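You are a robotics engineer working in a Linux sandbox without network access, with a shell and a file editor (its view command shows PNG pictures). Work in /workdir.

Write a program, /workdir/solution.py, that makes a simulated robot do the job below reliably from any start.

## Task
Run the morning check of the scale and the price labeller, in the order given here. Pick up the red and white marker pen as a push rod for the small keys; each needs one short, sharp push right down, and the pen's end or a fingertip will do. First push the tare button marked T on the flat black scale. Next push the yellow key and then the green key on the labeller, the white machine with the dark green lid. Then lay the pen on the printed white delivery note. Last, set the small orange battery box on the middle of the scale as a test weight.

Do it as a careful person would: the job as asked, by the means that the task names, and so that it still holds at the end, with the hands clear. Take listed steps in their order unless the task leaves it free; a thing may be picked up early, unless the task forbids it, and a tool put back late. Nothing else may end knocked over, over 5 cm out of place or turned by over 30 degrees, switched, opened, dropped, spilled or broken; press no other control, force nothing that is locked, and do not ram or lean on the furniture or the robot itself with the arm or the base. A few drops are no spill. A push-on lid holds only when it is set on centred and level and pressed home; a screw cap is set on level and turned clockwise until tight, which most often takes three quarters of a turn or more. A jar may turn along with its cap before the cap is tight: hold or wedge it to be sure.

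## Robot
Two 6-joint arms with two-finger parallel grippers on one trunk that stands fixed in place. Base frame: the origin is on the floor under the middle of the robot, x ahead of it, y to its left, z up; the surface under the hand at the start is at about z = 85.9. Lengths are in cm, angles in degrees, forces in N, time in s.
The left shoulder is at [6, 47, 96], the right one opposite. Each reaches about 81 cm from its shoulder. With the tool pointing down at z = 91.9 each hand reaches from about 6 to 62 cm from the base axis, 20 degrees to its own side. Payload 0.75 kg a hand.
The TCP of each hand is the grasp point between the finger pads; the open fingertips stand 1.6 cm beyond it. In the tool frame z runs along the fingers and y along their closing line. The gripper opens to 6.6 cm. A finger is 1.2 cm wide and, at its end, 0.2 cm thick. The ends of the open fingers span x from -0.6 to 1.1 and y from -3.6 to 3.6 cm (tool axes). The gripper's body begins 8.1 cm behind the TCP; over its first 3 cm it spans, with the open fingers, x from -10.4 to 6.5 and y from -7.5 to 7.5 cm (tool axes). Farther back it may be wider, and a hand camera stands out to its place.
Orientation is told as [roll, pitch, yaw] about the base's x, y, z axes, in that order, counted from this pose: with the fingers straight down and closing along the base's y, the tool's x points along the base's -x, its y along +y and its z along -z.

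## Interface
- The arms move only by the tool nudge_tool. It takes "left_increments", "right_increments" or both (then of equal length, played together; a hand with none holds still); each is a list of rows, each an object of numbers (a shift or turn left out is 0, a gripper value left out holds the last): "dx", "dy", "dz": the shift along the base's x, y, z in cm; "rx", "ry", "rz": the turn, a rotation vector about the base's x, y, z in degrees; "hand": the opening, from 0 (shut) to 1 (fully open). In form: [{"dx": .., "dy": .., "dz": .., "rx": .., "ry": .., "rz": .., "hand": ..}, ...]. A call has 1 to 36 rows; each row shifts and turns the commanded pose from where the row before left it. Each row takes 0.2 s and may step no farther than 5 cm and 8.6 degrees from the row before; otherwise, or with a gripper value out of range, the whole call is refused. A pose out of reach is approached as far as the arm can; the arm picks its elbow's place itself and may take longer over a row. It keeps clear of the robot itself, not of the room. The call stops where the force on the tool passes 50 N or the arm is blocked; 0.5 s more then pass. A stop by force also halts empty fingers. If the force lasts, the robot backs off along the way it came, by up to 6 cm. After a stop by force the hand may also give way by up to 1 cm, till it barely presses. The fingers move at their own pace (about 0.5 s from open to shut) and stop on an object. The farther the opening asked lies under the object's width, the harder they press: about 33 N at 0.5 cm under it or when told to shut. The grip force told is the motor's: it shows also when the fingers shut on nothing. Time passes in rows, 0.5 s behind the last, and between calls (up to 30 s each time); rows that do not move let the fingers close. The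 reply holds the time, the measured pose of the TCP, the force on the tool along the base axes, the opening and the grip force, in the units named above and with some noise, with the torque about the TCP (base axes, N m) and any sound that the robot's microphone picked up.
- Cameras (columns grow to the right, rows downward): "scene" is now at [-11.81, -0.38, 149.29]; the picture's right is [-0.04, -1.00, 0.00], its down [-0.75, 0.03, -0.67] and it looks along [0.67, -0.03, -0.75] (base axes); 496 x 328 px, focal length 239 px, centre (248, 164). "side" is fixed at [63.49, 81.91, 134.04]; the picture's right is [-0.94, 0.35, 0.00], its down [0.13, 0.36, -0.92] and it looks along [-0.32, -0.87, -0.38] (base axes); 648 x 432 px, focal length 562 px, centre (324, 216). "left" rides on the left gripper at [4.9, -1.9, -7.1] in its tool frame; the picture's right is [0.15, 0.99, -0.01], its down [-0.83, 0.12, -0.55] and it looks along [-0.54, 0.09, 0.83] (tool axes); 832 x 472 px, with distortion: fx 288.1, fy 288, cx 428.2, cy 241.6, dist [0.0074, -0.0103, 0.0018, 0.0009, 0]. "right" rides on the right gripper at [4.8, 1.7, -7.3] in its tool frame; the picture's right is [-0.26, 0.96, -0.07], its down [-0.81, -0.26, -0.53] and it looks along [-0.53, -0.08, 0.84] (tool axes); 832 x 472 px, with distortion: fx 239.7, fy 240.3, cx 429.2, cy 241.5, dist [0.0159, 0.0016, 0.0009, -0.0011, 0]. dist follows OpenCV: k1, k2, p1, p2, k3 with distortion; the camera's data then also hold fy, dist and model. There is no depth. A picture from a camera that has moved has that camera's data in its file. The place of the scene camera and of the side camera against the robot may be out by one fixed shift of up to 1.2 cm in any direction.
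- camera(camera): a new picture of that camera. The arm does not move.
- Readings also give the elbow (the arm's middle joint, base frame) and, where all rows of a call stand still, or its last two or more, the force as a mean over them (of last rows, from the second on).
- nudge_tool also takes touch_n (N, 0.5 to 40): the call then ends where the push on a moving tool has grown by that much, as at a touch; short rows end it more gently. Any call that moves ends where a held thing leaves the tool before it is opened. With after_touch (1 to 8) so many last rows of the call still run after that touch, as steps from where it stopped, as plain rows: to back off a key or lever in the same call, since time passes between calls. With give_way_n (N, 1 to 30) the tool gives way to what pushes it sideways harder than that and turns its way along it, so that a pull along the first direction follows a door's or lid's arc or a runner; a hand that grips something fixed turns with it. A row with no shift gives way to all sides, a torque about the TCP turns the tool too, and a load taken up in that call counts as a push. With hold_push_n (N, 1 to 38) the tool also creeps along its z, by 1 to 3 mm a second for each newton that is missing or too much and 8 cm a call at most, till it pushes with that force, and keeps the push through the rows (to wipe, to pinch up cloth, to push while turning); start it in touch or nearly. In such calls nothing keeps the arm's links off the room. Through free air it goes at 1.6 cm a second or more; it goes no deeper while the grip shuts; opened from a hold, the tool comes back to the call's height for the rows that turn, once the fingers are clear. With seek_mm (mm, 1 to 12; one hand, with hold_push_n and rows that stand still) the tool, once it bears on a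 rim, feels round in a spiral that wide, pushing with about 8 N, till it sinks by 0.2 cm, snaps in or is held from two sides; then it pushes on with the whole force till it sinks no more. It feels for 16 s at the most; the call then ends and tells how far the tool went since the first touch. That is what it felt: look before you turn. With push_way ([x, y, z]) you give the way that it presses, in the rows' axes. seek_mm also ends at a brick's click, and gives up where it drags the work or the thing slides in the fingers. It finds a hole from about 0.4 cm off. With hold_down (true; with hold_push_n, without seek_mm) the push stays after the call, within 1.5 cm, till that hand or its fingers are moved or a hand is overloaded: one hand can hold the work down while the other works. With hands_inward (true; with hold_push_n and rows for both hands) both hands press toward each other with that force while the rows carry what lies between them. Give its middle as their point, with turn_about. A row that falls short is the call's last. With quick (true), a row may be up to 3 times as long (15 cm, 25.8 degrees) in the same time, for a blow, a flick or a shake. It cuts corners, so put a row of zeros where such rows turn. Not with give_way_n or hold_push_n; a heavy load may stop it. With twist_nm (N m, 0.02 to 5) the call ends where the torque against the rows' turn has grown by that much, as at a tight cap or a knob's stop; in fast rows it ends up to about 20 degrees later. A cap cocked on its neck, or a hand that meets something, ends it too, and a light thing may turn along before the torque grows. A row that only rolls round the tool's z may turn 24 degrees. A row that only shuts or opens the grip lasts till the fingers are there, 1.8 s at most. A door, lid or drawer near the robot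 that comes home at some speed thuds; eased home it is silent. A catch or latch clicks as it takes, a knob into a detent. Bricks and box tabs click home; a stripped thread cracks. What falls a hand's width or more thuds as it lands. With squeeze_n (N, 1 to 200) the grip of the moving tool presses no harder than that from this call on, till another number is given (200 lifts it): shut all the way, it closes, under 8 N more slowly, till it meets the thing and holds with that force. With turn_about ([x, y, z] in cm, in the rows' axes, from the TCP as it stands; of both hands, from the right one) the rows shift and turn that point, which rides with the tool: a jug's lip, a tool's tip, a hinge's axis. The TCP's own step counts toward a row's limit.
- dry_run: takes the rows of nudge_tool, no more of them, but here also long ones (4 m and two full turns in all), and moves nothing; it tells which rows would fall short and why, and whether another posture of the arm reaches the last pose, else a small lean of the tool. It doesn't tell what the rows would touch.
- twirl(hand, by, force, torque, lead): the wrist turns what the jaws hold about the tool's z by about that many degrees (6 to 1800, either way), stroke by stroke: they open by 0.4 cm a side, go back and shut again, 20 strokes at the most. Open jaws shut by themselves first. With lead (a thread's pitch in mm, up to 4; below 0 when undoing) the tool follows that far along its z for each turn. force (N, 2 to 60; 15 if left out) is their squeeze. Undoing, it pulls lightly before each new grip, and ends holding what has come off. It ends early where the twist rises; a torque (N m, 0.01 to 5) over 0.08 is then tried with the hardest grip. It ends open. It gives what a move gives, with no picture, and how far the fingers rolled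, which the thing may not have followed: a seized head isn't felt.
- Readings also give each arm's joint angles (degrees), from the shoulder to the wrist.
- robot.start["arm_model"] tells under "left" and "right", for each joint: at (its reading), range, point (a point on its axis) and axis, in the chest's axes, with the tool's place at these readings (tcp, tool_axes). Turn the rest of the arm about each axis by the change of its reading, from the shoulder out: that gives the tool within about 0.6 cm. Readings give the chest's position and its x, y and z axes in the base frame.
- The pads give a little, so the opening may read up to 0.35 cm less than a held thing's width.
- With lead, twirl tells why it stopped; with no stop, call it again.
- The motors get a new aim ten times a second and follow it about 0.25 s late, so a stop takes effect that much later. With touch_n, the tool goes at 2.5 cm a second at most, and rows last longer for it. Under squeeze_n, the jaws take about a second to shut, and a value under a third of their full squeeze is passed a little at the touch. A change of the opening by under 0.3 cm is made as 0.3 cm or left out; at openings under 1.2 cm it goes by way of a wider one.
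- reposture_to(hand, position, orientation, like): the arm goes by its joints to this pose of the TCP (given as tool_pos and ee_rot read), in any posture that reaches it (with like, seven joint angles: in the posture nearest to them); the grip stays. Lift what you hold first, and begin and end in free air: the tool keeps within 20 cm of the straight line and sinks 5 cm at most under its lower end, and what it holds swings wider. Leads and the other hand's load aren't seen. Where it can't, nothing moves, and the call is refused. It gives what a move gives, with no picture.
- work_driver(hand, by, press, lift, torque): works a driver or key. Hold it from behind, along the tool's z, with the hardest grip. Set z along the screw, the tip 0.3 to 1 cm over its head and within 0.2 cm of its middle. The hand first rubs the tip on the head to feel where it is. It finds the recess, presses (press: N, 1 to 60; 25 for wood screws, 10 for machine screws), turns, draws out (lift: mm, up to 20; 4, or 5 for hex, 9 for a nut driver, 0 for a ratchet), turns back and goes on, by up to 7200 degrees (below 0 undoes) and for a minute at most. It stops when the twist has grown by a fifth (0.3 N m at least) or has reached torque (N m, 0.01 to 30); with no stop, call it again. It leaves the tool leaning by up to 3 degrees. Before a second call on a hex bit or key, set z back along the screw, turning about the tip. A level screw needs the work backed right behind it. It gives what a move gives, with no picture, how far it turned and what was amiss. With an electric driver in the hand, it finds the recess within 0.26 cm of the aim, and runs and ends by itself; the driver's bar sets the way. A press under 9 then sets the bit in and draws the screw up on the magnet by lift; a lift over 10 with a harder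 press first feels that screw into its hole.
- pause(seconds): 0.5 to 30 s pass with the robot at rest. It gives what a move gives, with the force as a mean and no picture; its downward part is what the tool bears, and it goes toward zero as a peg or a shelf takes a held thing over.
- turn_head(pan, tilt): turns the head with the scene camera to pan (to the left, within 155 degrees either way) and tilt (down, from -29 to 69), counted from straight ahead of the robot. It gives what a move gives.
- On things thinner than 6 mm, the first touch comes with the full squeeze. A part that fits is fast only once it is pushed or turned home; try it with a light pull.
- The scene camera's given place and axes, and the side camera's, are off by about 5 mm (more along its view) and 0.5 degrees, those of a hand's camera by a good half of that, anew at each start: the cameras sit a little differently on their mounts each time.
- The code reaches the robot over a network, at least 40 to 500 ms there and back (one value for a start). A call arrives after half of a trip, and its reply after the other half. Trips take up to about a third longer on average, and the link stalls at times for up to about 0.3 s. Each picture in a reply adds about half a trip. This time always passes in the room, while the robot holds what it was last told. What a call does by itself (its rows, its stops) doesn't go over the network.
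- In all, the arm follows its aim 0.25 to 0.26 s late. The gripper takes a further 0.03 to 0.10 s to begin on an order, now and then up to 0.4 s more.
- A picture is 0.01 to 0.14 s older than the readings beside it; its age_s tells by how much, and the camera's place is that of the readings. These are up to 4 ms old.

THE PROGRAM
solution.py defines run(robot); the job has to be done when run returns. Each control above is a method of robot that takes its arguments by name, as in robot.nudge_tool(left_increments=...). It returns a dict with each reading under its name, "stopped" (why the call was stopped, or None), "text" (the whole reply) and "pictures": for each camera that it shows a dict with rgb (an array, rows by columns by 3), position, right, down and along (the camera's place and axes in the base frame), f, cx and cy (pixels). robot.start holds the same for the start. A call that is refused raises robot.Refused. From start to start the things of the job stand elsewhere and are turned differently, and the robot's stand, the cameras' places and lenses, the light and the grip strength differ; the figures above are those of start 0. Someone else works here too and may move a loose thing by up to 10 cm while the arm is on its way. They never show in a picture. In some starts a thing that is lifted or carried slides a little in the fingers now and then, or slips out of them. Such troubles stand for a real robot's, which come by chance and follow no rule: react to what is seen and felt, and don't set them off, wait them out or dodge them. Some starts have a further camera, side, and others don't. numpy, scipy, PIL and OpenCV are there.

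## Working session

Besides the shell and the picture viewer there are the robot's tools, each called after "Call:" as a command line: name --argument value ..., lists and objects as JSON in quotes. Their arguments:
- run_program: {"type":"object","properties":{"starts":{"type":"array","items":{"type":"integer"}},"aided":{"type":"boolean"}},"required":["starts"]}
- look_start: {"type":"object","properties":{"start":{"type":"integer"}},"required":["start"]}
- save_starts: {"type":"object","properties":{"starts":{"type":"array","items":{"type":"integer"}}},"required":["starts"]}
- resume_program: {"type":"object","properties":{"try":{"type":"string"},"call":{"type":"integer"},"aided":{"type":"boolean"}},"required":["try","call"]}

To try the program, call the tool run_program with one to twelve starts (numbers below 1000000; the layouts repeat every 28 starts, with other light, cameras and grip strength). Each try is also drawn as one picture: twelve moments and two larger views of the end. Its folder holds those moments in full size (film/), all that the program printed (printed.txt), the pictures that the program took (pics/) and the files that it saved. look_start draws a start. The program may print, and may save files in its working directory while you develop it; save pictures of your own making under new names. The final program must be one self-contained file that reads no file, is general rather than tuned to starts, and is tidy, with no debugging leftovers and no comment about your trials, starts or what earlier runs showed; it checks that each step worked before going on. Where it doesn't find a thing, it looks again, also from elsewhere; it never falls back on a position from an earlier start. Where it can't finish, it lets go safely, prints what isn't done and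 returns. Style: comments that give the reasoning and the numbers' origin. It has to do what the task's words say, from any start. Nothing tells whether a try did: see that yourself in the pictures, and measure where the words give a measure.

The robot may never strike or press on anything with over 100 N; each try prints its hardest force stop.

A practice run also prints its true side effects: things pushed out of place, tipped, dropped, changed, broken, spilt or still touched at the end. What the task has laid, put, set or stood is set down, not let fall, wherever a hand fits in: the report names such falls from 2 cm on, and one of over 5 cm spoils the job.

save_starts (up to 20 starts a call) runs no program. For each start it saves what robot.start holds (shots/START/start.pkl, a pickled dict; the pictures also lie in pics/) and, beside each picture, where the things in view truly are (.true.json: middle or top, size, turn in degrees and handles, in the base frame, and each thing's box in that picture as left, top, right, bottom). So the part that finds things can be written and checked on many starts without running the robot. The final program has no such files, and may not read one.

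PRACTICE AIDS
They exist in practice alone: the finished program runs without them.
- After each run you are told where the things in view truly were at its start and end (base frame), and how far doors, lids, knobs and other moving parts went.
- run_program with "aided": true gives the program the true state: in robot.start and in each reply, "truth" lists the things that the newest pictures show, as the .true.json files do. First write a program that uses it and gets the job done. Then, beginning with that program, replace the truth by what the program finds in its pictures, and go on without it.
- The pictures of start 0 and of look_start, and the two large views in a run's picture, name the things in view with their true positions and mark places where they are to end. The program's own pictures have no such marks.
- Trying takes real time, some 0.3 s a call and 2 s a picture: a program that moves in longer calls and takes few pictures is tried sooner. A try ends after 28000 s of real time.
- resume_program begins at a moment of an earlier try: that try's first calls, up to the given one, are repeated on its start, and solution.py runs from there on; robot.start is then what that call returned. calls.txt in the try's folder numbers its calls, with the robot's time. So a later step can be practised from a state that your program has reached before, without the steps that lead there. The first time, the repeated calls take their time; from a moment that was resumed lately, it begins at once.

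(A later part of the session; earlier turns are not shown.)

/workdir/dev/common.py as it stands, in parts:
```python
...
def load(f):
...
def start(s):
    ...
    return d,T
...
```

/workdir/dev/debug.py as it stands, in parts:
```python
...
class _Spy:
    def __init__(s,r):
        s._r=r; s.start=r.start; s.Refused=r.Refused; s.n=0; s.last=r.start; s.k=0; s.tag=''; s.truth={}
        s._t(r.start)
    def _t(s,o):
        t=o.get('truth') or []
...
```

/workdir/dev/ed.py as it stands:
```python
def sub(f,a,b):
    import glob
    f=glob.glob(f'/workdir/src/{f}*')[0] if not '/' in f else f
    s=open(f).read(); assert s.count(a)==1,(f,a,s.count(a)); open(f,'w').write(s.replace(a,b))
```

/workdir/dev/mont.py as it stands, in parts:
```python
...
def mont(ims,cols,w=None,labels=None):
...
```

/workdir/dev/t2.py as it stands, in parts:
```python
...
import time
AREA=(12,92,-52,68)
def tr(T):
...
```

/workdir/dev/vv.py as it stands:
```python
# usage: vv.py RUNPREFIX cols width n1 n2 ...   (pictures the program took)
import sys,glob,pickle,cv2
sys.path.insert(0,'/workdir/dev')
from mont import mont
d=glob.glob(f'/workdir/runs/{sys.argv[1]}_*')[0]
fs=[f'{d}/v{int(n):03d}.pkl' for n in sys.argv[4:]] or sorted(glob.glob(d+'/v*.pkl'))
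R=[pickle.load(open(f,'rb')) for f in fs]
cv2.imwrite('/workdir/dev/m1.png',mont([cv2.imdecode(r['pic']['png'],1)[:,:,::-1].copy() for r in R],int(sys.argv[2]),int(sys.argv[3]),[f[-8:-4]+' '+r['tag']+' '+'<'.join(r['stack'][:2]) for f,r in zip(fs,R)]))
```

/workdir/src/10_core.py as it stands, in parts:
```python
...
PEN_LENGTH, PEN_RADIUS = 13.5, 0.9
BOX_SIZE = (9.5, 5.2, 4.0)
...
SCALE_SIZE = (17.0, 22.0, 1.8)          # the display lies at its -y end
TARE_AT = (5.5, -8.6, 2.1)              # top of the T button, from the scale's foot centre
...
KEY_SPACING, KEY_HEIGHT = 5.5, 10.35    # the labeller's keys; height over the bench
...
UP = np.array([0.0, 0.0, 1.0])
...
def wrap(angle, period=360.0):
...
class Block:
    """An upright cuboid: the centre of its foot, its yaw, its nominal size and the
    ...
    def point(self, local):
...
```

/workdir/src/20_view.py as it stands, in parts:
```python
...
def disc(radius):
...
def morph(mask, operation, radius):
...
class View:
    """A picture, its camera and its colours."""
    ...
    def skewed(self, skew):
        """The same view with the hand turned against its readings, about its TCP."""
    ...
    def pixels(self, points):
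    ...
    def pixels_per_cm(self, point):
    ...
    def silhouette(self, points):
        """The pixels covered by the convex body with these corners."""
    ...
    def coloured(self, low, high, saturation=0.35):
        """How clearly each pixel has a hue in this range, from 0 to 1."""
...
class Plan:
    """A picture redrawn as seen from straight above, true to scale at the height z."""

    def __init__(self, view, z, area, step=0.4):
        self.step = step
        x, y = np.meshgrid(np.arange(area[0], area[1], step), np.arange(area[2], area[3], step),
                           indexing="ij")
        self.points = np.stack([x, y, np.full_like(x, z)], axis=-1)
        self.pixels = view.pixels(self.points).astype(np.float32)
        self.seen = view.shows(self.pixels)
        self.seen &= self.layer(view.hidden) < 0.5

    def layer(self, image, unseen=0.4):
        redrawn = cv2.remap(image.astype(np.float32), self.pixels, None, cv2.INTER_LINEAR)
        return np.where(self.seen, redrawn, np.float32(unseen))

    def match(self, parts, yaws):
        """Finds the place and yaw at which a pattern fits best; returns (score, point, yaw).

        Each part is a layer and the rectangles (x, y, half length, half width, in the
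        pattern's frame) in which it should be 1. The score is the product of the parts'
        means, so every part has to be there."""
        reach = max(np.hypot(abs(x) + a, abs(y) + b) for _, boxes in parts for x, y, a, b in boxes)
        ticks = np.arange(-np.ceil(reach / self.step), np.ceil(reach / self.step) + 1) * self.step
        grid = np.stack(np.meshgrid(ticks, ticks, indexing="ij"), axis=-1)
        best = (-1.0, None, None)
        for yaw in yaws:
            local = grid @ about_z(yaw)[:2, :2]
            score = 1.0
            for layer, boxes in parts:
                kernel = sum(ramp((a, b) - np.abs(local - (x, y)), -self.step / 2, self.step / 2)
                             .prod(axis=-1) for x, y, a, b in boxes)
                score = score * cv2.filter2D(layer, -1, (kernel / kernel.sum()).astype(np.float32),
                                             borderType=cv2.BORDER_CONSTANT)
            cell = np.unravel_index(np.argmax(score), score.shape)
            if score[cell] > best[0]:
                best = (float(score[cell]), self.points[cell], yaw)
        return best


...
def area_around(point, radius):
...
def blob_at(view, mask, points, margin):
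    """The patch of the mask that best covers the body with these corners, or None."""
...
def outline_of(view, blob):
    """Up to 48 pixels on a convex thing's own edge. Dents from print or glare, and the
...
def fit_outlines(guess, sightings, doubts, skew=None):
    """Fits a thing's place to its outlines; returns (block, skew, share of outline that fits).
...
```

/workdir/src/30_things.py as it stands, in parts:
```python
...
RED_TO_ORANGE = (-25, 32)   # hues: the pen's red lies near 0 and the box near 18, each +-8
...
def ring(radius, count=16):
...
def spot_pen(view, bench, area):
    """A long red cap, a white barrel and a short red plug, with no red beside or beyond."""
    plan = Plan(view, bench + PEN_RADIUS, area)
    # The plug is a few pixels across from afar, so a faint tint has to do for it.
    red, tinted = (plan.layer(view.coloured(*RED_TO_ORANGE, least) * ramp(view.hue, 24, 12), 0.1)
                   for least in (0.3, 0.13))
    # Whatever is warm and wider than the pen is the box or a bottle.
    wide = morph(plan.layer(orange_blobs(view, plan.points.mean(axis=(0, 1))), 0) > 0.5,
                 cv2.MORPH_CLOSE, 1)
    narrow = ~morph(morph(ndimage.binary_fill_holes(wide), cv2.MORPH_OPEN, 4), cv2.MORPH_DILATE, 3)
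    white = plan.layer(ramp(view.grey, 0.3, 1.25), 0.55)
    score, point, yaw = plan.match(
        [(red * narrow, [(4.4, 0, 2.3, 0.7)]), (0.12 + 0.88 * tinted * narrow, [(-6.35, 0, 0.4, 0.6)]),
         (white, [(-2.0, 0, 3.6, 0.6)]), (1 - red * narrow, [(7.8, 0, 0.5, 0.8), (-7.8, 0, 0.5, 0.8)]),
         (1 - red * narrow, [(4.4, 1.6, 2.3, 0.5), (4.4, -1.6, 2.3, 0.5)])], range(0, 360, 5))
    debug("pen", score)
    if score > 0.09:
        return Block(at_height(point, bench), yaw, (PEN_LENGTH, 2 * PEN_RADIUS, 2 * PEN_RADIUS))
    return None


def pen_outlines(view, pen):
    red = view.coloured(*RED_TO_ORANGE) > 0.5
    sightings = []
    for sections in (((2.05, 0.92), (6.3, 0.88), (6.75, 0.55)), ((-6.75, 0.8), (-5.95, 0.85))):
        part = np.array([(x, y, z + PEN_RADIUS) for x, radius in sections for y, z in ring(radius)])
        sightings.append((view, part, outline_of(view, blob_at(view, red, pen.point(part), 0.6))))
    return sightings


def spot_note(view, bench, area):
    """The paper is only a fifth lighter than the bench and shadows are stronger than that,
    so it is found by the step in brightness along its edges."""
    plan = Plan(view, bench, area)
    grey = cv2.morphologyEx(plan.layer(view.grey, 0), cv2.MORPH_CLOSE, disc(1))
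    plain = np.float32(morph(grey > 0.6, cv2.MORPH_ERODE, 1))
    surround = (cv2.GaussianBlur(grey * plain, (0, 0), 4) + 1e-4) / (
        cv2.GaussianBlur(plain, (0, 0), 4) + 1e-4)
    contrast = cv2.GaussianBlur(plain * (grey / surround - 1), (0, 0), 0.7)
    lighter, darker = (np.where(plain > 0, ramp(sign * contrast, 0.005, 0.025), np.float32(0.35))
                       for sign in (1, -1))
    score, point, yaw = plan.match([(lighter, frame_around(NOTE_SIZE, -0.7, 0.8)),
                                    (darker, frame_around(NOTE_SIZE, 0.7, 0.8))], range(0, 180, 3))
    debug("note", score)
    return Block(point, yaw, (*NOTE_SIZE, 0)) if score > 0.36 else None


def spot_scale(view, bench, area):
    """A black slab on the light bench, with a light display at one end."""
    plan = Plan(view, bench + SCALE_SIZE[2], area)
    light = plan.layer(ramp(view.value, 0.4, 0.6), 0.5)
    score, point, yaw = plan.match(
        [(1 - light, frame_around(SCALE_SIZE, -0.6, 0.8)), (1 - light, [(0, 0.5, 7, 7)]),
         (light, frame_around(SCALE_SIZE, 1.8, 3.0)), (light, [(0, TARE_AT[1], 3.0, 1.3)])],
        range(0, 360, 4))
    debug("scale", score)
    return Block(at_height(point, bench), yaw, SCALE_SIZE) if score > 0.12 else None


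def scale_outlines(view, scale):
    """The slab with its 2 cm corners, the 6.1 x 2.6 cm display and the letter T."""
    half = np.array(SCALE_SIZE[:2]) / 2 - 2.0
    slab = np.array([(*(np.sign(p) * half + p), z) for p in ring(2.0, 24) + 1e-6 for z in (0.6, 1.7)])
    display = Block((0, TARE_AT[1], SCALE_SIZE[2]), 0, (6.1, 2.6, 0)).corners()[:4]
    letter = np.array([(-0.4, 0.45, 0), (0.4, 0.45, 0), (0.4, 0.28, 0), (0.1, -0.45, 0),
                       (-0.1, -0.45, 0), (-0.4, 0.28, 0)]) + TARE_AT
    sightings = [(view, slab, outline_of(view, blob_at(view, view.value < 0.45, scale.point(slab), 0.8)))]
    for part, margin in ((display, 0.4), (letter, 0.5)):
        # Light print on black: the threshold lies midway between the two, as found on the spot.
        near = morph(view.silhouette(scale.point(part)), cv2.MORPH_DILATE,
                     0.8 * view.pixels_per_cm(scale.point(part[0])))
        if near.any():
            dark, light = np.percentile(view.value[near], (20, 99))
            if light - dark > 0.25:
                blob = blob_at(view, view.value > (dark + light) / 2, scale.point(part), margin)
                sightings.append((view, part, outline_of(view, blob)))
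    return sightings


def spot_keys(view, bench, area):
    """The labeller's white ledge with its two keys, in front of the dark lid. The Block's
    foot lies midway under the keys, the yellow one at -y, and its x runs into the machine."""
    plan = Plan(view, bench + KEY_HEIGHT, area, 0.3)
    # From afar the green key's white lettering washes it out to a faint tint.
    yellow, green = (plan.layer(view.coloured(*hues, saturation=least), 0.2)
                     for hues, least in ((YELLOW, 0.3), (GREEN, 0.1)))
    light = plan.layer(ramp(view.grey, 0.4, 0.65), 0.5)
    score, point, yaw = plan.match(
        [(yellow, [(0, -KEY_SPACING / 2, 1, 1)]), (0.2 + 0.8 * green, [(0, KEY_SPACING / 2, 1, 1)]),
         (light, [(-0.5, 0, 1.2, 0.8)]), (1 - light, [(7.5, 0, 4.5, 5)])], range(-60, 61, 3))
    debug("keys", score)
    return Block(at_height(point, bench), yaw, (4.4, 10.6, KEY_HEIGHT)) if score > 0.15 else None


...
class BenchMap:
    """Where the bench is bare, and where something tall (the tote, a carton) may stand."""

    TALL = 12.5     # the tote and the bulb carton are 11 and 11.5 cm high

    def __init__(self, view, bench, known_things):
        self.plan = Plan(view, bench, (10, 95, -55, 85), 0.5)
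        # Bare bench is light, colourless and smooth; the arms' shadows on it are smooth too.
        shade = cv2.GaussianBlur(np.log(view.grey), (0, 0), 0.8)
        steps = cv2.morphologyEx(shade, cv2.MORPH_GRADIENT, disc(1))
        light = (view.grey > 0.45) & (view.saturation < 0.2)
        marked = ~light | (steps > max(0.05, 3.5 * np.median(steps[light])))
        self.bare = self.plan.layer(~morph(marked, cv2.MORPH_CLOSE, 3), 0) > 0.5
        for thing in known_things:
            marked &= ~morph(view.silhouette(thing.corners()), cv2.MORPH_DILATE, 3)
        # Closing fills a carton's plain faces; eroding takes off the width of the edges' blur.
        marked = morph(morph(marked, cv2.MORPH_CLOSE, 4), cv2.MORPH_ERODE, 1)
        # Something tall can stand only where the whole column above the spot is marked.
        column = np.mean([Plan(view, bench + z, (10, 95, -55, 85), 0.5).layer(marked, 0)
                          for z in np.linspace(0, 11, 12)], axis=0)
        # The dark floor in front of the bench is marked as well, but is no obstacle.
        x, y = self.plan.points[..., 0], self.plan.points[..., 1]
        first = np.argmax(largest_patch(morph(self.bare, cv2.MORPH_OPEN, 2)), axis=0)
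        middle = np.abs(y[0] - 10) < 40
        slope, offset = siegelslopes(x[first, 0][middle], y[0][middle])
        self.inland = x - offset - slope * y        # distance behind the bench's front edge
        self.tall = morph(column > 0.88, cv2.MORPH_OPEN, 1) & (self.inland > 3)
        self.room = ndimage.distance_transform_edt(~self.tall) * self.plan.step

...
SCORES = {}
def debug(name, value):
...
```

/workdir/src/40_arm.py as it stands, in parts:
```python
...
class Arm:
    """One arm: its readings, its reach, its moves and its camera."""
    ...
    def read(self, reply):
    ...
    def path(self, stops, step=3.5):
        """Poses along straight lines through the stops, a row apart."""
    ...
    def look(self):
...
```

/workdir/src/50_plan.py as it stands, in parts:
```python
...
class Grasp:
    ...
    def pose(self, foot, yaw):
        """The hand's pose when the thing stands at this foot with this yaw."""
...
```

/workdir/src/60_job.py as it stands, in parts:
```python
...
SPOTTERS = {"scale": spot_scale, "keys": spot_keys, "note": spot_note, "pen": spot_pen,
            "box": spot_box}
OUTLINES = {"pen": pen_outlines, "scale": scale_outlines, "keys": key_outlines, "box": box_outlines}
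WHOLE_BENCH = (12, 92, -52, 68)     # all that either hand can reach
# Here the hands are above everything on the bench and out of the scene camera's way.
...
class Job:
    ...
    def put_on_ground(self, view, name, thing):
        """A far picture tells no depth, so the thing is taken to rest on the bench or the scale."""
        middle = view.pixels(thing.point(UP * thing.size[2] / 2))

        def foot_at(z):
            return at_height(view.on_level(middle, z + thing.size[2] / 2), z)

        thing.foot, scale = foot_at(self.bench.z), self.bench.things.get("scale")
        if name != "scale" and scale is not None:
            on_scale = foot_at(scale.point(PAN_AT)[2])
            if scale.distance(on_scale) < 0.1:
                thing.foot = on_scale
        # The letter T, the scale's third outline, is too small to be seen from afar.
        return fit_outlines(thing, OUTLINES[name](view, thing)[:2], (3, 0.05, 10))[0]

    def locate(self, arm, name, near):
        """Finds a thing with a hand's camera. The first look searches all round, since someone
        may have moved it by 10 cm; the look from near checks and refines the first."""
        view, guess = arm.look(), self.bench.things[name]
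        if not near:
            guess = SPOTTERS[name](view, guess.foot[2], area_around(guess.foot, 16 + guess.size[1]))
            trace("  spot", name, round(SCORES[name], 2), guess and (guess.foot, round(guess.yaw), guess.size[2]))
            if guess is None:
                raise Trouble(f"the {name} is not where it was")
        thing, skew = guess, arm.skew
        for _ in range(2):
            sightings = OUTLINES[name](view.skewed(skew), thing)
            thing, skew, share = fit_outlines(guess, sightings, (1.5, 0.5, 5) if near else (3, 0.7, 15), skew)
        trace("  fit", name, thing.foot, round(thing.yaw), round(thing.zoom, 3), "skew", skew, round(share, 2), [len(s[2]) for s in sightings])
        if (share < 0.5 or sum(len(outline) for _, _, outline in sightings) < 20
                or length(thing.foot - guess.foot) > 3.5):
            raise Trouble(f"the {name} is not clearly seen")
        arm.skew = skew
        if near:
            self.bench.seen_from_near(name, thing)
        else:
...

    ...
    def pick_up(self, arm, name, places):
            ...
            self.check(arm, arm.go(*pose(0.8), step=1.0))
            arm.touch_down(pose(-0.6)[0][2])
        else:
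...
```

```bash
cd /workdir && cat runs/009_start0/printed.txt | cut -c1-200; python dev/vv.py 009 3 600
```

```text
STEP pick up the pen
  #1 t4.0 L 16 [24.23, 54.99, 113.67] [-1.3, 0.0, 0.1] F [-7.6, -4.3, -9.2] w 6.6 0.1 park<survey 
      miss [ 0.23 -0.01  0.67]
  #2 t6.8 R 10 [26.16, -47.12, 113.4] [0.3, 0.3, 0.0] F [9.9, 2.0, 7.3] w 6.6 0.1 park<survey 
      miss [ 0.16 -0.12  0.4 ]
  #4 pic v001 scene  overviews<survey<hold_pen
  survey scale 0.78 [ 49.17 -22.83  86.  ] 348 1.8
  survey keys 0.42 [ 66.9 -15.4  86. ] 9 10.35
  survey note 0.79 [57.2  2.8 86. ] 18 0.0
  survey pen 0.42 [42.62 31.24 86.  ] 185 1.8
  survey box 0.89 [37.15 -3.92 86.  ] 36 4.0
  fetch pen left 0.8941808460883406
  grasp 0.89 lean 35 yaw 365 offset [0.36 0.   1.89]
  #5 t13.1 L 2 [24.23, 55.01, 113.68] [-1.4, 0.0, 0.1] F [-6.9, -5.0, -8.6] w 6.6 0.1 grip<pick_up 
  #6 t16.6 L 14 [33.04, 30.89, 99.92] [1.3, -35.0, 3.9] F [-0.4, 0.0, 7.3] w 6.6 0.0 travel<pick_up 
      miss [-0.43  0.38 -0.19]
  #7 pic v002 left  locate<pick_up<fetch
  spot pen 0.48 (array([42.42, 30.24, 86.  ]), 180, np.float64(1.8))
  fit pen [41.45 30.16 86.5 ] 183 1.007 skew [-0.12 -1.21 -0.09] 0.99 [40, 31]
  grasp 0.89 lean 35 yaw 363 offset [0.36 0.   1.89]
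  #8 t20.0 L 7 [39.58, 30.22, 92.93] [-0.4, -34.9, 3.2] F [-0.5, -2.3, 7.7] w 6.6 0.0 travel<pick_up 
      miss [-0.58  0.12 -0.15]
  #9 t21.5 L 2 [39.6, 30.23, 92.89] [-0.5, -34.7, 3.2] F [-0.2, -0.1, 4.5] w 4.59 0.1 grip<pick_up 
  #10 pic v003 left  locate<pick_up<fetch
  fit pen [41.05 30.42 86.64] 183 1.003 skew [ 0.16 -1.69 -0.11] 0.97 [44, 33]
  #11 t23.5 L 3 [40.32, 30.3, 91.39] [0.5, -34.8, 2.6] F [-4.0, 1.5, 5.5] w 4.59 0.1 go<settle_at 
      miss [-0.07 -0.09 -0.04]
  #12 t25.3 L 4 [41.46, 30.4, 89.36] [-0.1, -35.3, 3.1] F [0.0, -1.7, 5.4] w 4.59 0.1 go<pick_up 
      miss [ 0.33 -0.02  0.03]
  #13 t26.3 L 1 [41.53, 30.33, 88.97] [-0.4, -35.3, 3.1] F [0.9, -2.1, 6.3] w 4.59 0.0 touch_down<pick_up 
  #14 t27.3 L 1 [41.56, 30.41, 88.57] [-0.4, -35.3, 3.2] F [1.1, -2.6, 7.1] w 4.59 0.1 touch_down<pick_up 
  #15 t28.3 L 1 [41.6, 30.42, 88.12] [-0.4, -35.3, 3.5] F [0.5, -0.8, 6.3] w 4.59 0.0 touch_down<pick_up 
  #16 t29.3 L 1 [41.63, 30.37, 87.76] [-0.5, -35.4, 3.5] F [-1.9, -0.4, 10.4] w 4.59 0.0 touch_down<pick_up 
  at grasp [ 0.23 -0.07 -0.77]
  #17 t30.7 L 2 [41.65, 30.28, 87.77] [-0.7, -35.4, 3.6] F [-0.9, 0.1, 8.8] w 1.56 32.5 grip<pick_up 
  #18 t32.5 L 5 [40.01, 30.39, 92.12] [1.0, -34.4, 2.5] F [3.0, 1.9, -10.7] w 1.56 33.3 go<pick_up 
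      miss [ 0.    0.02 -0.41]
  #19 t34.3 L 5 [39.73, 28.07, 96.54] [0.6, -34.9, 2.6] F [-8.1, 10.7, -2.5] w 1.56 33.2 travel<hold_pen 
      miss [ 0.3  -0.11  0.3 ]
STEP push the tare button
  #20 t35.4 L 1 [39.73, 28.07, 96.55] [0.6, -34.9, 2.6] F [-8.7, 9.2, -3.2] w 1.56 33.5 hold_pen<push_tare 
  #21 t37.2 R 2 [26.16, -47.21, 113.43] [0.5, 0.3, 0.1] F [10.7, 0.2, 7.1] w 0.0 25.9 grip<push 
push axes [ 17.2   0.  -90.    0. ] 0.0
  #22 t41.7 R 18 [51.34, -34.27, 101.04] [-1.7, -0.8, -72.9] F [21.8, 4.6, 4.8] w 0.0 26.0 travel<push 
      miss [-0.14  0.06 -1.26]
  #23 pic v004 right  locate<push<push_tare
  spot scale 0.25 (array([ 23.6 , -46.85,  86.64]), 108, np.float64(1.8))
  fit scale [ 20.38 -45.89  87.02] 114 1.003 skew [5.14 1.15 0.93] 0.57 [44]
  #24 t46.1 R 12 [26.47, -39.53, 95.49] [1.2, -0.2, -72.7] F [-0.4, 1.9, 7.0] w 0.0 25.5 travel<push 
      miss [-0.25  0.07  1.26]
  #25 pic v005 right  locate<push<push_tare
  fit scale [ 21.75 -45.04  87.52] 113 1.015 skew [-4.15 -9.26  0.16] 0.4 [45, 35, 34]
Trying to push the tare button: the scale is not clearly seen.
STEP push the tare button
  #26 t51.5 R 19 [26.05, -46.81, 112.77] [0.7, 1.1, 0.0] F [5.8, 2.6, 0.0] w 0.0 25.8 park<survey 
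      miss [ 0.05  0.19 -0.23]
  #28 pic v006 scene  overviews<survey
  #29 t54.3 L 1 [39.73, 28.06, 96.55] [0.6, -34.9, 2.6] F [-7.5, 9.5, -2.0] w 1.56 33.3 hold_pen<push_tare 
  #30 t55.5 R 2 [26.04, -46.82, 112.77] [0.7, 1.1, 0.0] F [4.8, 1.3, 0.2] w 0.0 25.7 grip<push 
push axes [ 25.73   0.   -90.     0.  ] 0.0
  #31 t59.4 R 15 [26.73, -38.64, 102.76] [-1.0, -1.0, -64.4] F [1.6, -1.0, 8.0] w 0.0 26.1 travel<push 
      miss [ 0.12 -0.07  0.03]
  #32 pic v007 right  locate<push<push_tare
  spot scale 0.23 (array([  8.38, -41.49,  87.02]), 124, np.float64(1.8))
  fit scale [ 12.33 -38.38  89.29] 127 1.042 skew [13.28 -2.45  0.7 ] 1.0 [44]
Trying to push the tare button: the scale is not clearly seen.
Not done: push the tare button; push the yellow key; push the green key; lay the pen on the note; set the box on the scale.
                                                                                                                                                                                                        
```

```bash
cd /workdir && python dev/vv.py 009 2 800 2 3 4 5
```

```text
(no output)
```

View /workdir/dev/m1.png

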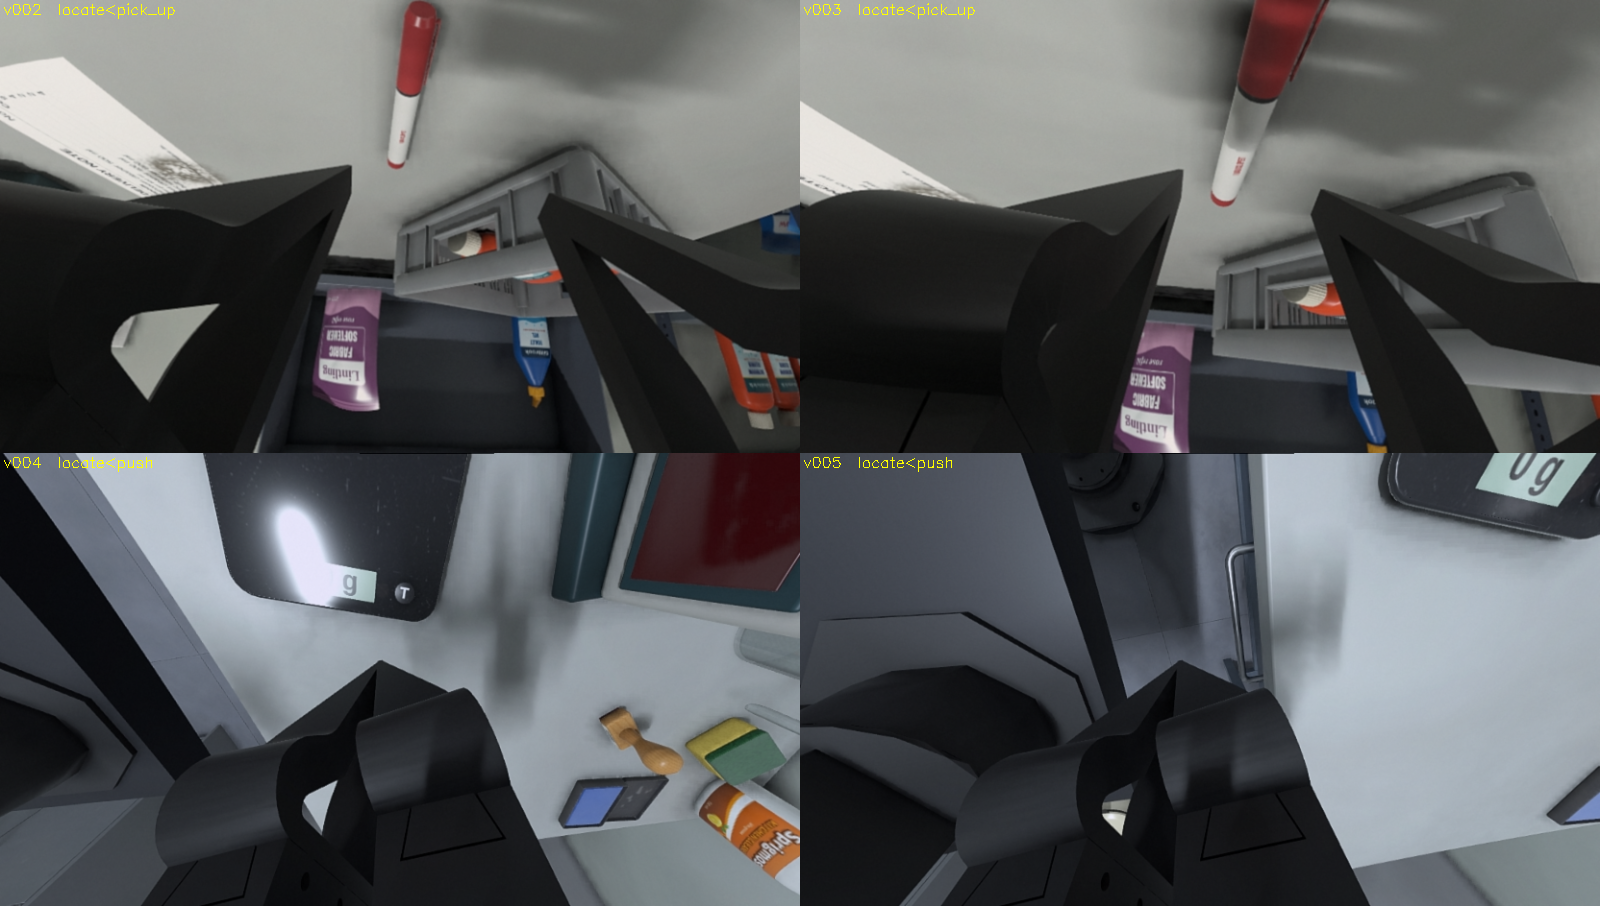

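```bash
cd /workdir && python - <<'E'
exec(open('/workdir/dev/ed.py').read())
sub('20','''    """A picture redrawn as seen from straight above, true to scale at the height z."""

    def __init__(self, view, z, area, step=0.4):
        self.step = step
        x, y = np.meshgrid(np.arange(area[0], area[1], step), np.arange(area[2], area[3], step),
                           indexing="ij")
''','''    """An area (x from, x to, y from, y to) of a picture and a margin round it, redrawn as seen
    from straight above, true to scale at the height z."""

    def __init__(self, view, z, area, margin=0.0, step=0.4):
        self.step = step
        x, y = np.meshgrid(np.arange(area[0] - margin, area[1] + margin, step),
                           np.arange(area[2] - margin, area[3] + margin, step), indexing="ij")
        self.inner = (x >= area[0]) & (x <= area[1]) & (y >= area[2]) & (y <= area[3])
''')
sub('20','''            score = 1.0
''','''            score = self.inner
''')
sub('30','bench + PEN_RADIUS, area)','bench + PEN_RADIUS, area, 9)')
sub('30','Plan(view, bench, area)','Plan(view, bench, area, 14)')
sub('30','bench + SCALE_SIZE[2], area)','bench + SCALE_SIZE[2], area, 17)')
sub('30','KEY_HEIGHT, area, 0.3)','KEY_HEIGHT, area, 13, 0.3)')
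sub('30','self.plan = Plan(view, bench, (10, 95, -55, 85), 0.5)','self.plan = Plan(view, bench, self.AREA, step=0.5)')
sub('30','Plan(view, bench + z, (10, 95, -55, 85), 0.5)','Plan(view, bench + z, self.AREA, step=0.5)')
sub('30','''    TALL = 12.5 ''','''    AREA = (10, 95, -55, 85)
    TALL = 12.5 ''')
sub('60','(12, 92, -52, 68)','(18, 80, -45, 60)')
s=open('src/30_things.py').read()
a=s.index('def scale_outlines');b=s.index('def spot_keys')
s=s[:a]+'''def scale_outlines(view, scale):
    """The slab with its 2 cm corners and, from near, the letter T."""
    half = np.array(SCALE_SIZE[:2]) / 2 - 2.0
    slab = np.array([(*(np.sign(p) * half + p), z) for p in ring(2.0, 24) + 1e-6 for z in (0.6, 1.7)])
    letter = np.array([(-0.4, 0.45, 0), (0.4, 0.45, 0), (0.4, 0.28, 0), (0.1, -0.45, 0),
                       (-0.1, -0.45, 0), (-0.4, 0.28, 0)]) + TARE_AT
    sightings = [(view, slab, outline_of(view, blob_at(view, view.value < 0.45, scale.point(slab), 0.8)))]
    per_cm = view.pixels_per_cm(scale.point(TARE_AT))
    near = morph(view.silhouette(scale.point(letter)), cv2.MORPH_DILATE, 0.7 * per_cm)
    if per_cm > 7 and near.any():
        # A lamp's glare on the glass is as light as the letter, but has no thin strokes.
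        strokes = cv2.morphologyEx(view.value, cv2.MORPH_TOPHAT, disc(0.3 * per_cm))
        light = strokes > max(0.2, strokes[near].max() / 2)
        sightings.append((view, letter, outline_of(view, blob_at(view, light, scale.point(letter), 0.6))))
    return sightings


'''+s[b:]
open('src/30_things.py','w').write(s)
sub('60','''        # The letter T, the scale's third outline, is too small to be seen from afar.
        return fit_outlines(thing, OUTLINES[name](view, thing)[:2],''','''        return fit_outlines(thing, OUTLINES[name](view, thing),''')
sub('/workdir/dev/debug.py','''        s._t(r.start)
''','''        s._t(r.start); _pk.dump(r.start,open('start.pkl','wb'))
''')
E
sed -i 's/AREA=(12,92,-52,68)/AREA=WHOLE_BENCH/' dev/t2.py
cat > dev/ov.py <<'E'
# usage: ov.py cols width  RUNFOLDERPREFIX:pic:name ...   overlay of fit (guess from spotter near truth)
exec(open('/workdir/dev/t2.py').read().split("if __name__")[0])
def trace(*a): pass
class Replay(FakeRobot):
    def camera(s,camera): return {'pictures':{camera:s.pic}}
def handview(d,n,calib=True):
    st=pickle.load(open(d+'/start.pkl','rb')) if os.path.exists(d+'/start.pkl') else start(int(d.split('start')[-1]))[0]
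    r=load(f'{d}/v{n:03d}.pkl')
    if r['cam'] in('scene','side'): return View(r['pic']),r,None
    R=Replay(st);A=Arm(R,r['cam'])
    for k in range(1,n+1):
        q=load(f'{d}/v{k:03d}.pkl')
        if q['cam']==r['cam']:
            R.pic=q['pic'];A.read(q['read'])
            if not calib: A.calibrate=lambda *a:None;A.mount_error*=0
            v=A.look()
    return v,r,A
SZ=dict(pen=(13.5,1.8,1.8),scale=SCALE_SIZE,box=BOX_SIZE,keys=(4.4,10.6,KEY_HEIGHT),note=(21,14.8,0))
def trueblock(r,name):
    c,y=tr(r['truth'])[name];return Block(c-UP*(SZ[name][2]/2 if name!='keys' else 10.2),y,SZ[name])
def draw(r,b,S,skew,zoom=2):
    im=cv2.resize(r['pic']['rgb'][:,:,::-1],None,fx=zoom,fy=zoom,interpolation=cv2.INTER_CUBIC);al=[]
    for v,part,o in S:
        p=((v.skewed(skew) if skew is not None else v).pixels(b.point(part))+.5)*zoom-.5;al.append(p)
        cv2.polylines(im,[cv2.convexHull(np.clip(p,-9000,9000).round().astype(np.int32))],True,(0,255,0),1)
        for q in o: cv2.circle(im,tuple(((q+.5)*zoom).astype(int).tolist()),1,(255,0,255),-1)
    al=np.vstack(al);lo=np.maximum(al.min(0)-40,0).astype(int);hi=np.minimum(al.max(0)+40,im.shape[1::-1]).astype(int)
    c=(lo+hi)//2;h=max(hi[1]-lo[1],(hi[0]-lo[0])*2//3,60);return cv2.getRectSubPix(im,(int(h*1.5),int(h)),(float(c[0]),float(c[1])))
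if __name__=='__main__':
  ims=[]
  for a in sys.argv[3:]:
    d,n,name=a.split(':');d=glob.glob(f'/workdir/runs/{d}*')[0];v,r,A=handview(d,int(n));t=trueblock(r,name)
    g=SPOTTERS[name](v,t.foot[2],area_around(t.foot,13));print(a,'spot',round(SCORES[name],2),g and (g.foot-t.foot,wrap(g.yaw-t.yaw)),A and A.mount_error)
    b=g=g or t;skew=np.zeros(3)
    for _ in range(2):
        S=OUTLINES[name](v.skewed(skew),b);b,skew,sh=fit_outlines(g,S,(3,.7,15),skew)
    print('   fit',b.foot-t.foot,round(wrap(b.yaw-t.yaw),1),round(b.zoom,3),skew,round(sh,2),[len(s[2]) for s in S]);ims.append(draw(r,b,S,skew,3))
  cv2.imwrite('/workdir/dev/m1.png',mont(ims,int(sys.argv[1]),int(sys.argv[2]),sys.argv[3:]))
E
python dev/ov.py 2 750 009:2:pen 009:3:pen 008:3:pen 009:4:scale
```

```text
009:2:pen spot 0.43 (array([ 0.8, -0.8,  0. ]), -5.0) [-0.55 -0.01 -0.1 ]
   fit [-0.43 -0.93  0.56] -2.2 1.008 [-0.09 -1.17 -0.08] 0.99 [40, 31]
009:3:pen spot 0.41 (array([ 1.6, -0.4,  0. ]), 0.0) [-0.56 -0.02 -0.07]
   fit [-0.81 -0.66  0.69] -1.8 1.006 [ 0.23 -1.64  0.07] 0.97 [44, 33]
008:3:pen spot 0.07 None [-0.58 -0.04 -0.02]
   fit [-0.31 -0.4   0.09] -1.9 1.001 [-0.12  1.9   0.06] 1.0 [48, 44]
009:4:scale spot 0.24 (array([-0.8, -1.2,  0. ]), 4.0) [ 0.06  0.22 -0.33]
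   fit [-0.72 -0.76 -0.07] 3.4 0.999 [2.45 0.22 0.06] 1.0 [48, 30]
```

View /workdir/dev/m1.png

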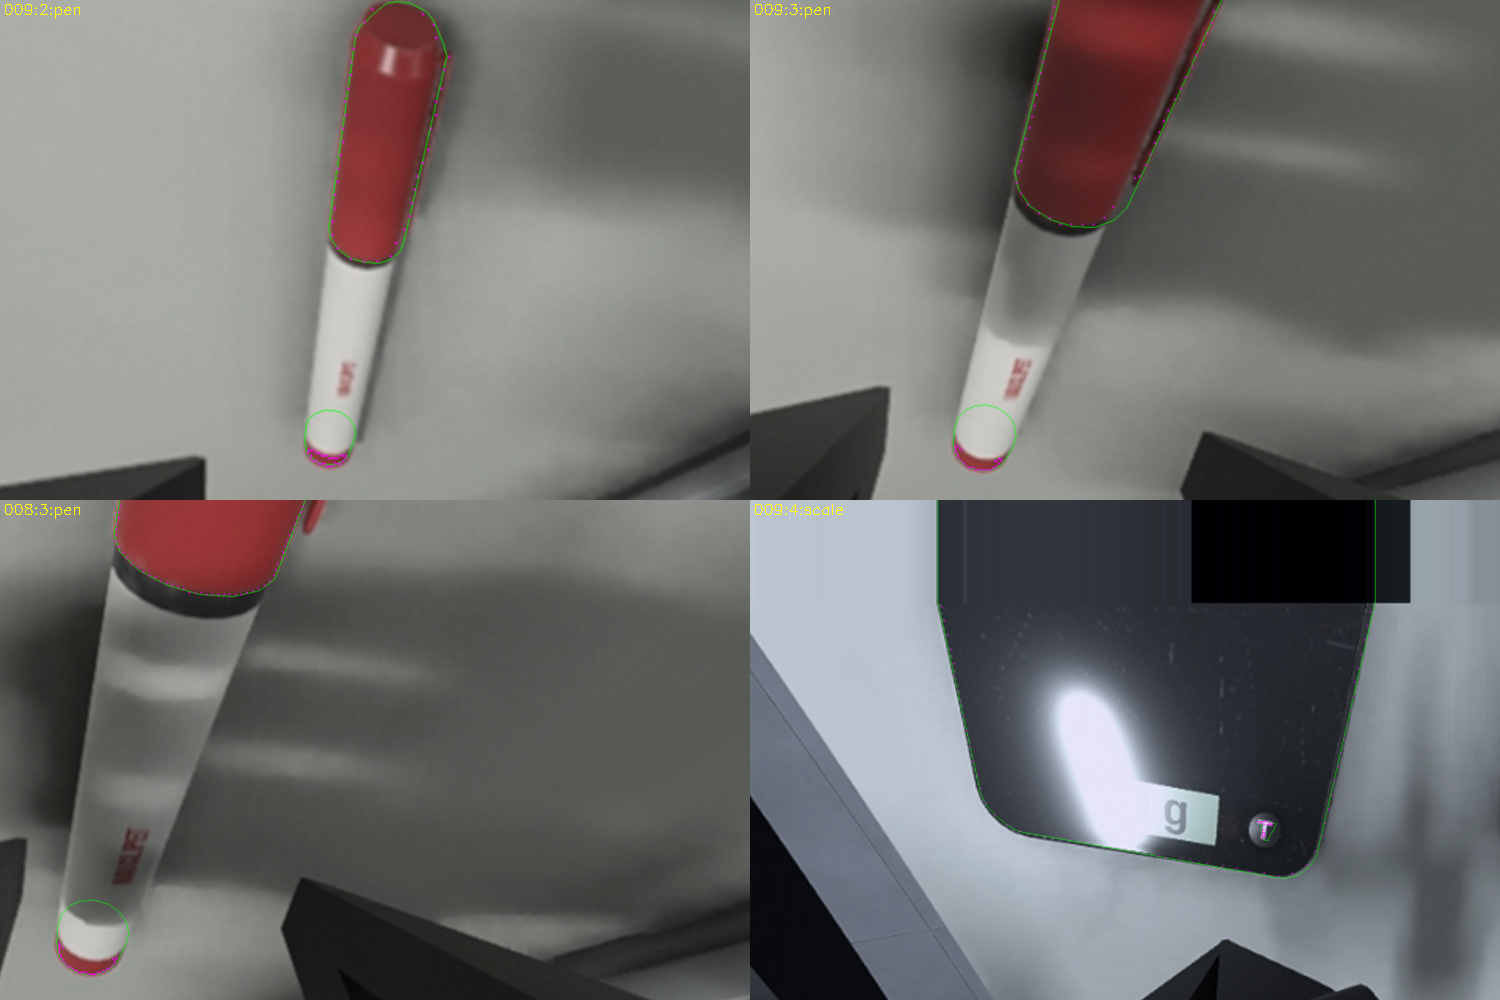

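```bash
cd /workdir && python - <<'E'
exec(open('/workdir/dev/ed.py').read())
s=open('src/30_things.py').read()
a=s.index('def pen_outlines');b=s.index('def spot_note')
s=s[:a]+'''def pen_outlines(view, pen):
    """The cap, without its thin clip, and the plug; each given by (x, radius) sections."""
    red = view.coloured(*RED_TO_ORANGE) > 0.5
    thick = morph(red, cv2.MORPH_OPEN, 0.25 * view.pixels_per_cm(pen.foot))
    sightings = []
    for mask, sections in ((thick, ((2.05, 0.92), (6.3, 0.88), (6.75, 0.55))),
                           (red, ((-6.75, 0.75), (-5.95, 0.8)))):
        part = np.array([(x, y, z + PEN_RADIUS) for x, radius in sections for y, z in ring(radius)])
        sightings.append((view, part, outline_of(view, blob_at(view, mask, pen.point(part), 0.6))))
    return sightings


'''+s[b:]
open('src/30_things.py','w').write(s)
sub('60','pose(-0.6)','pose(-1.5)')
sub('60','area_around(guess.foot, 16 + guess.size[1])','area_around(guess.foot, 12)')
E
./mk
cat > dev/log.py <<'E'
# compact log: log.py PREFIX [-v]
import sys,glob,re
for d in sorted(glob.glob(f'/workdir/runs/{sys.argv[1]}*')):
    print('==',d.split('/')[-1])
    L=[l.rstrip() for l in open(d+'/printed.txt') if l.strip()]
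    o=[]
    for l in L:
        if l.strip().startswith('miss'): o[-1]+=' '+re.sub(' +',' ',l);continue
        o.append(re.sub(r'np.float64|array',' ',l))
    for l in o:
        if '-v' not in sys.argv and l.strip().startswith('#') and '{' not in l: continue
        if '-v' not in sys.argv and l.strip().startswith('survey') and 'MISS' not in l: continue
        print(re.sub(r'[ ,]+',' ',l)[:230])
E
```

```text
(no output)
```

Call:
run_program --starts '[0]' --aided true

```text
start 0: the program ran to its end; ended at 147 s after 75 calls; force stops 0; side effects: none; picture: runs/010_start0/film.png
truly, at the start (base frame, cm): marker pen middle [41.9, 31.1, 86.8], turned -175.0 degrees; kitchen scale tare button middle [52.6, -32.1, 87.8], slid to -0.0 (shut 0.0, open 0.2); clear key middle [67.1, -17.8, 96.1], slid to -0.0 (shut 0.0, open 0.2); print key middle [66.5, -12.3, 96.1], slid to -0.0 (shut 0.0, open 0.2); delivery note middle [56.8, 3.1, 85.9], turned -163.0 degrees; battery box middle [36.7, -3.9, 87.9], turned 38.0 degrees; kitchen scale pan top [49.3, -20.8, 87.7], turned -12.0 degrees; kitchen scale middle [49.0, -22.5, 86.8], turned -12.0 degrees
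truly, at the end (base frame, cm): marker pen middle [56.2, 2.8, 86.9], turned 162.0 degrees; kitchen scale tare button middle [52.6, -32.1, 87.8], slid to -0.0 (shut 0.0, open 0.2); clear key middle [67.1, -17.8, 96.1], slid to -0.0 (shut 0.0, open 0.2); print key middle [66.5, -12.3, 96.1], slid to -0.0 (shut 0.0, open 0.2); delivery note middle [56.5, 2.9, 85.9], turned -163.0 degrees; battery box middle [36.7, -3.9, 87.9], turned 38.0 degrees; kitchen scale pan top [49.3, -20.8, 87.7], turned -12.0 degrees; bathroom cleaner bottle middle [55.5, 57.3, 89.4], turned 155.0 degrees; grey tote middle [60.2, 55.1, 91.4], turned -115.0 degrees; bathroom cleaner cap middle [51.2, 48.1, 89.4], turned 155.0 degrees; bathroom cleaner bottle middle [64.8, 53.0, 89.4], turned 155.0 degrees; bathroom cleaner cap middle [60.6, 43.8, 89.4], turned 155.0 degrees; toilet gel bottle middle [87.3, 71.7, 102.3], turned -83.0 degrees; left bench drawer middle [40.7, 36.0, 74.0], slid to 0.0 (shut 0.0, open 33.0); toilet gel cap middle [87.3, 71.7, 112.4], turned -83.0 degrees; kitchen scale middle [49.0, -22.5, 86.8], turned -12.0 degrees
truly, parts that move: kitchen scale tare button slides from 0 (shut) to 2 (open) mm: -0 at the start, -0 to -0 on the way, -0 at the end; clear key slides from 0 (shut) to 2 (open) mm: -0 at the start, -0 to -0 on the way, -0 at the end; print key slides from 0 (shut) to 2 (open) mm: -0 at the start, -0 to -0 on the way, -0 at the end; left bench drawer slides from 0 (shut) to 330 (open) mm: 0 at the start, 0 to 0 on the way, 0 at the end; right bench drawer slides from 0 (shut) to 330 (open) mm: 0 at the start, 0 to 0 on the way, 0 at the end; labeller roll lid turns from 0 (shut) to 105 (open) degrees: -0 at the start, -0 to -0 on the way, -0 at the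 end
```

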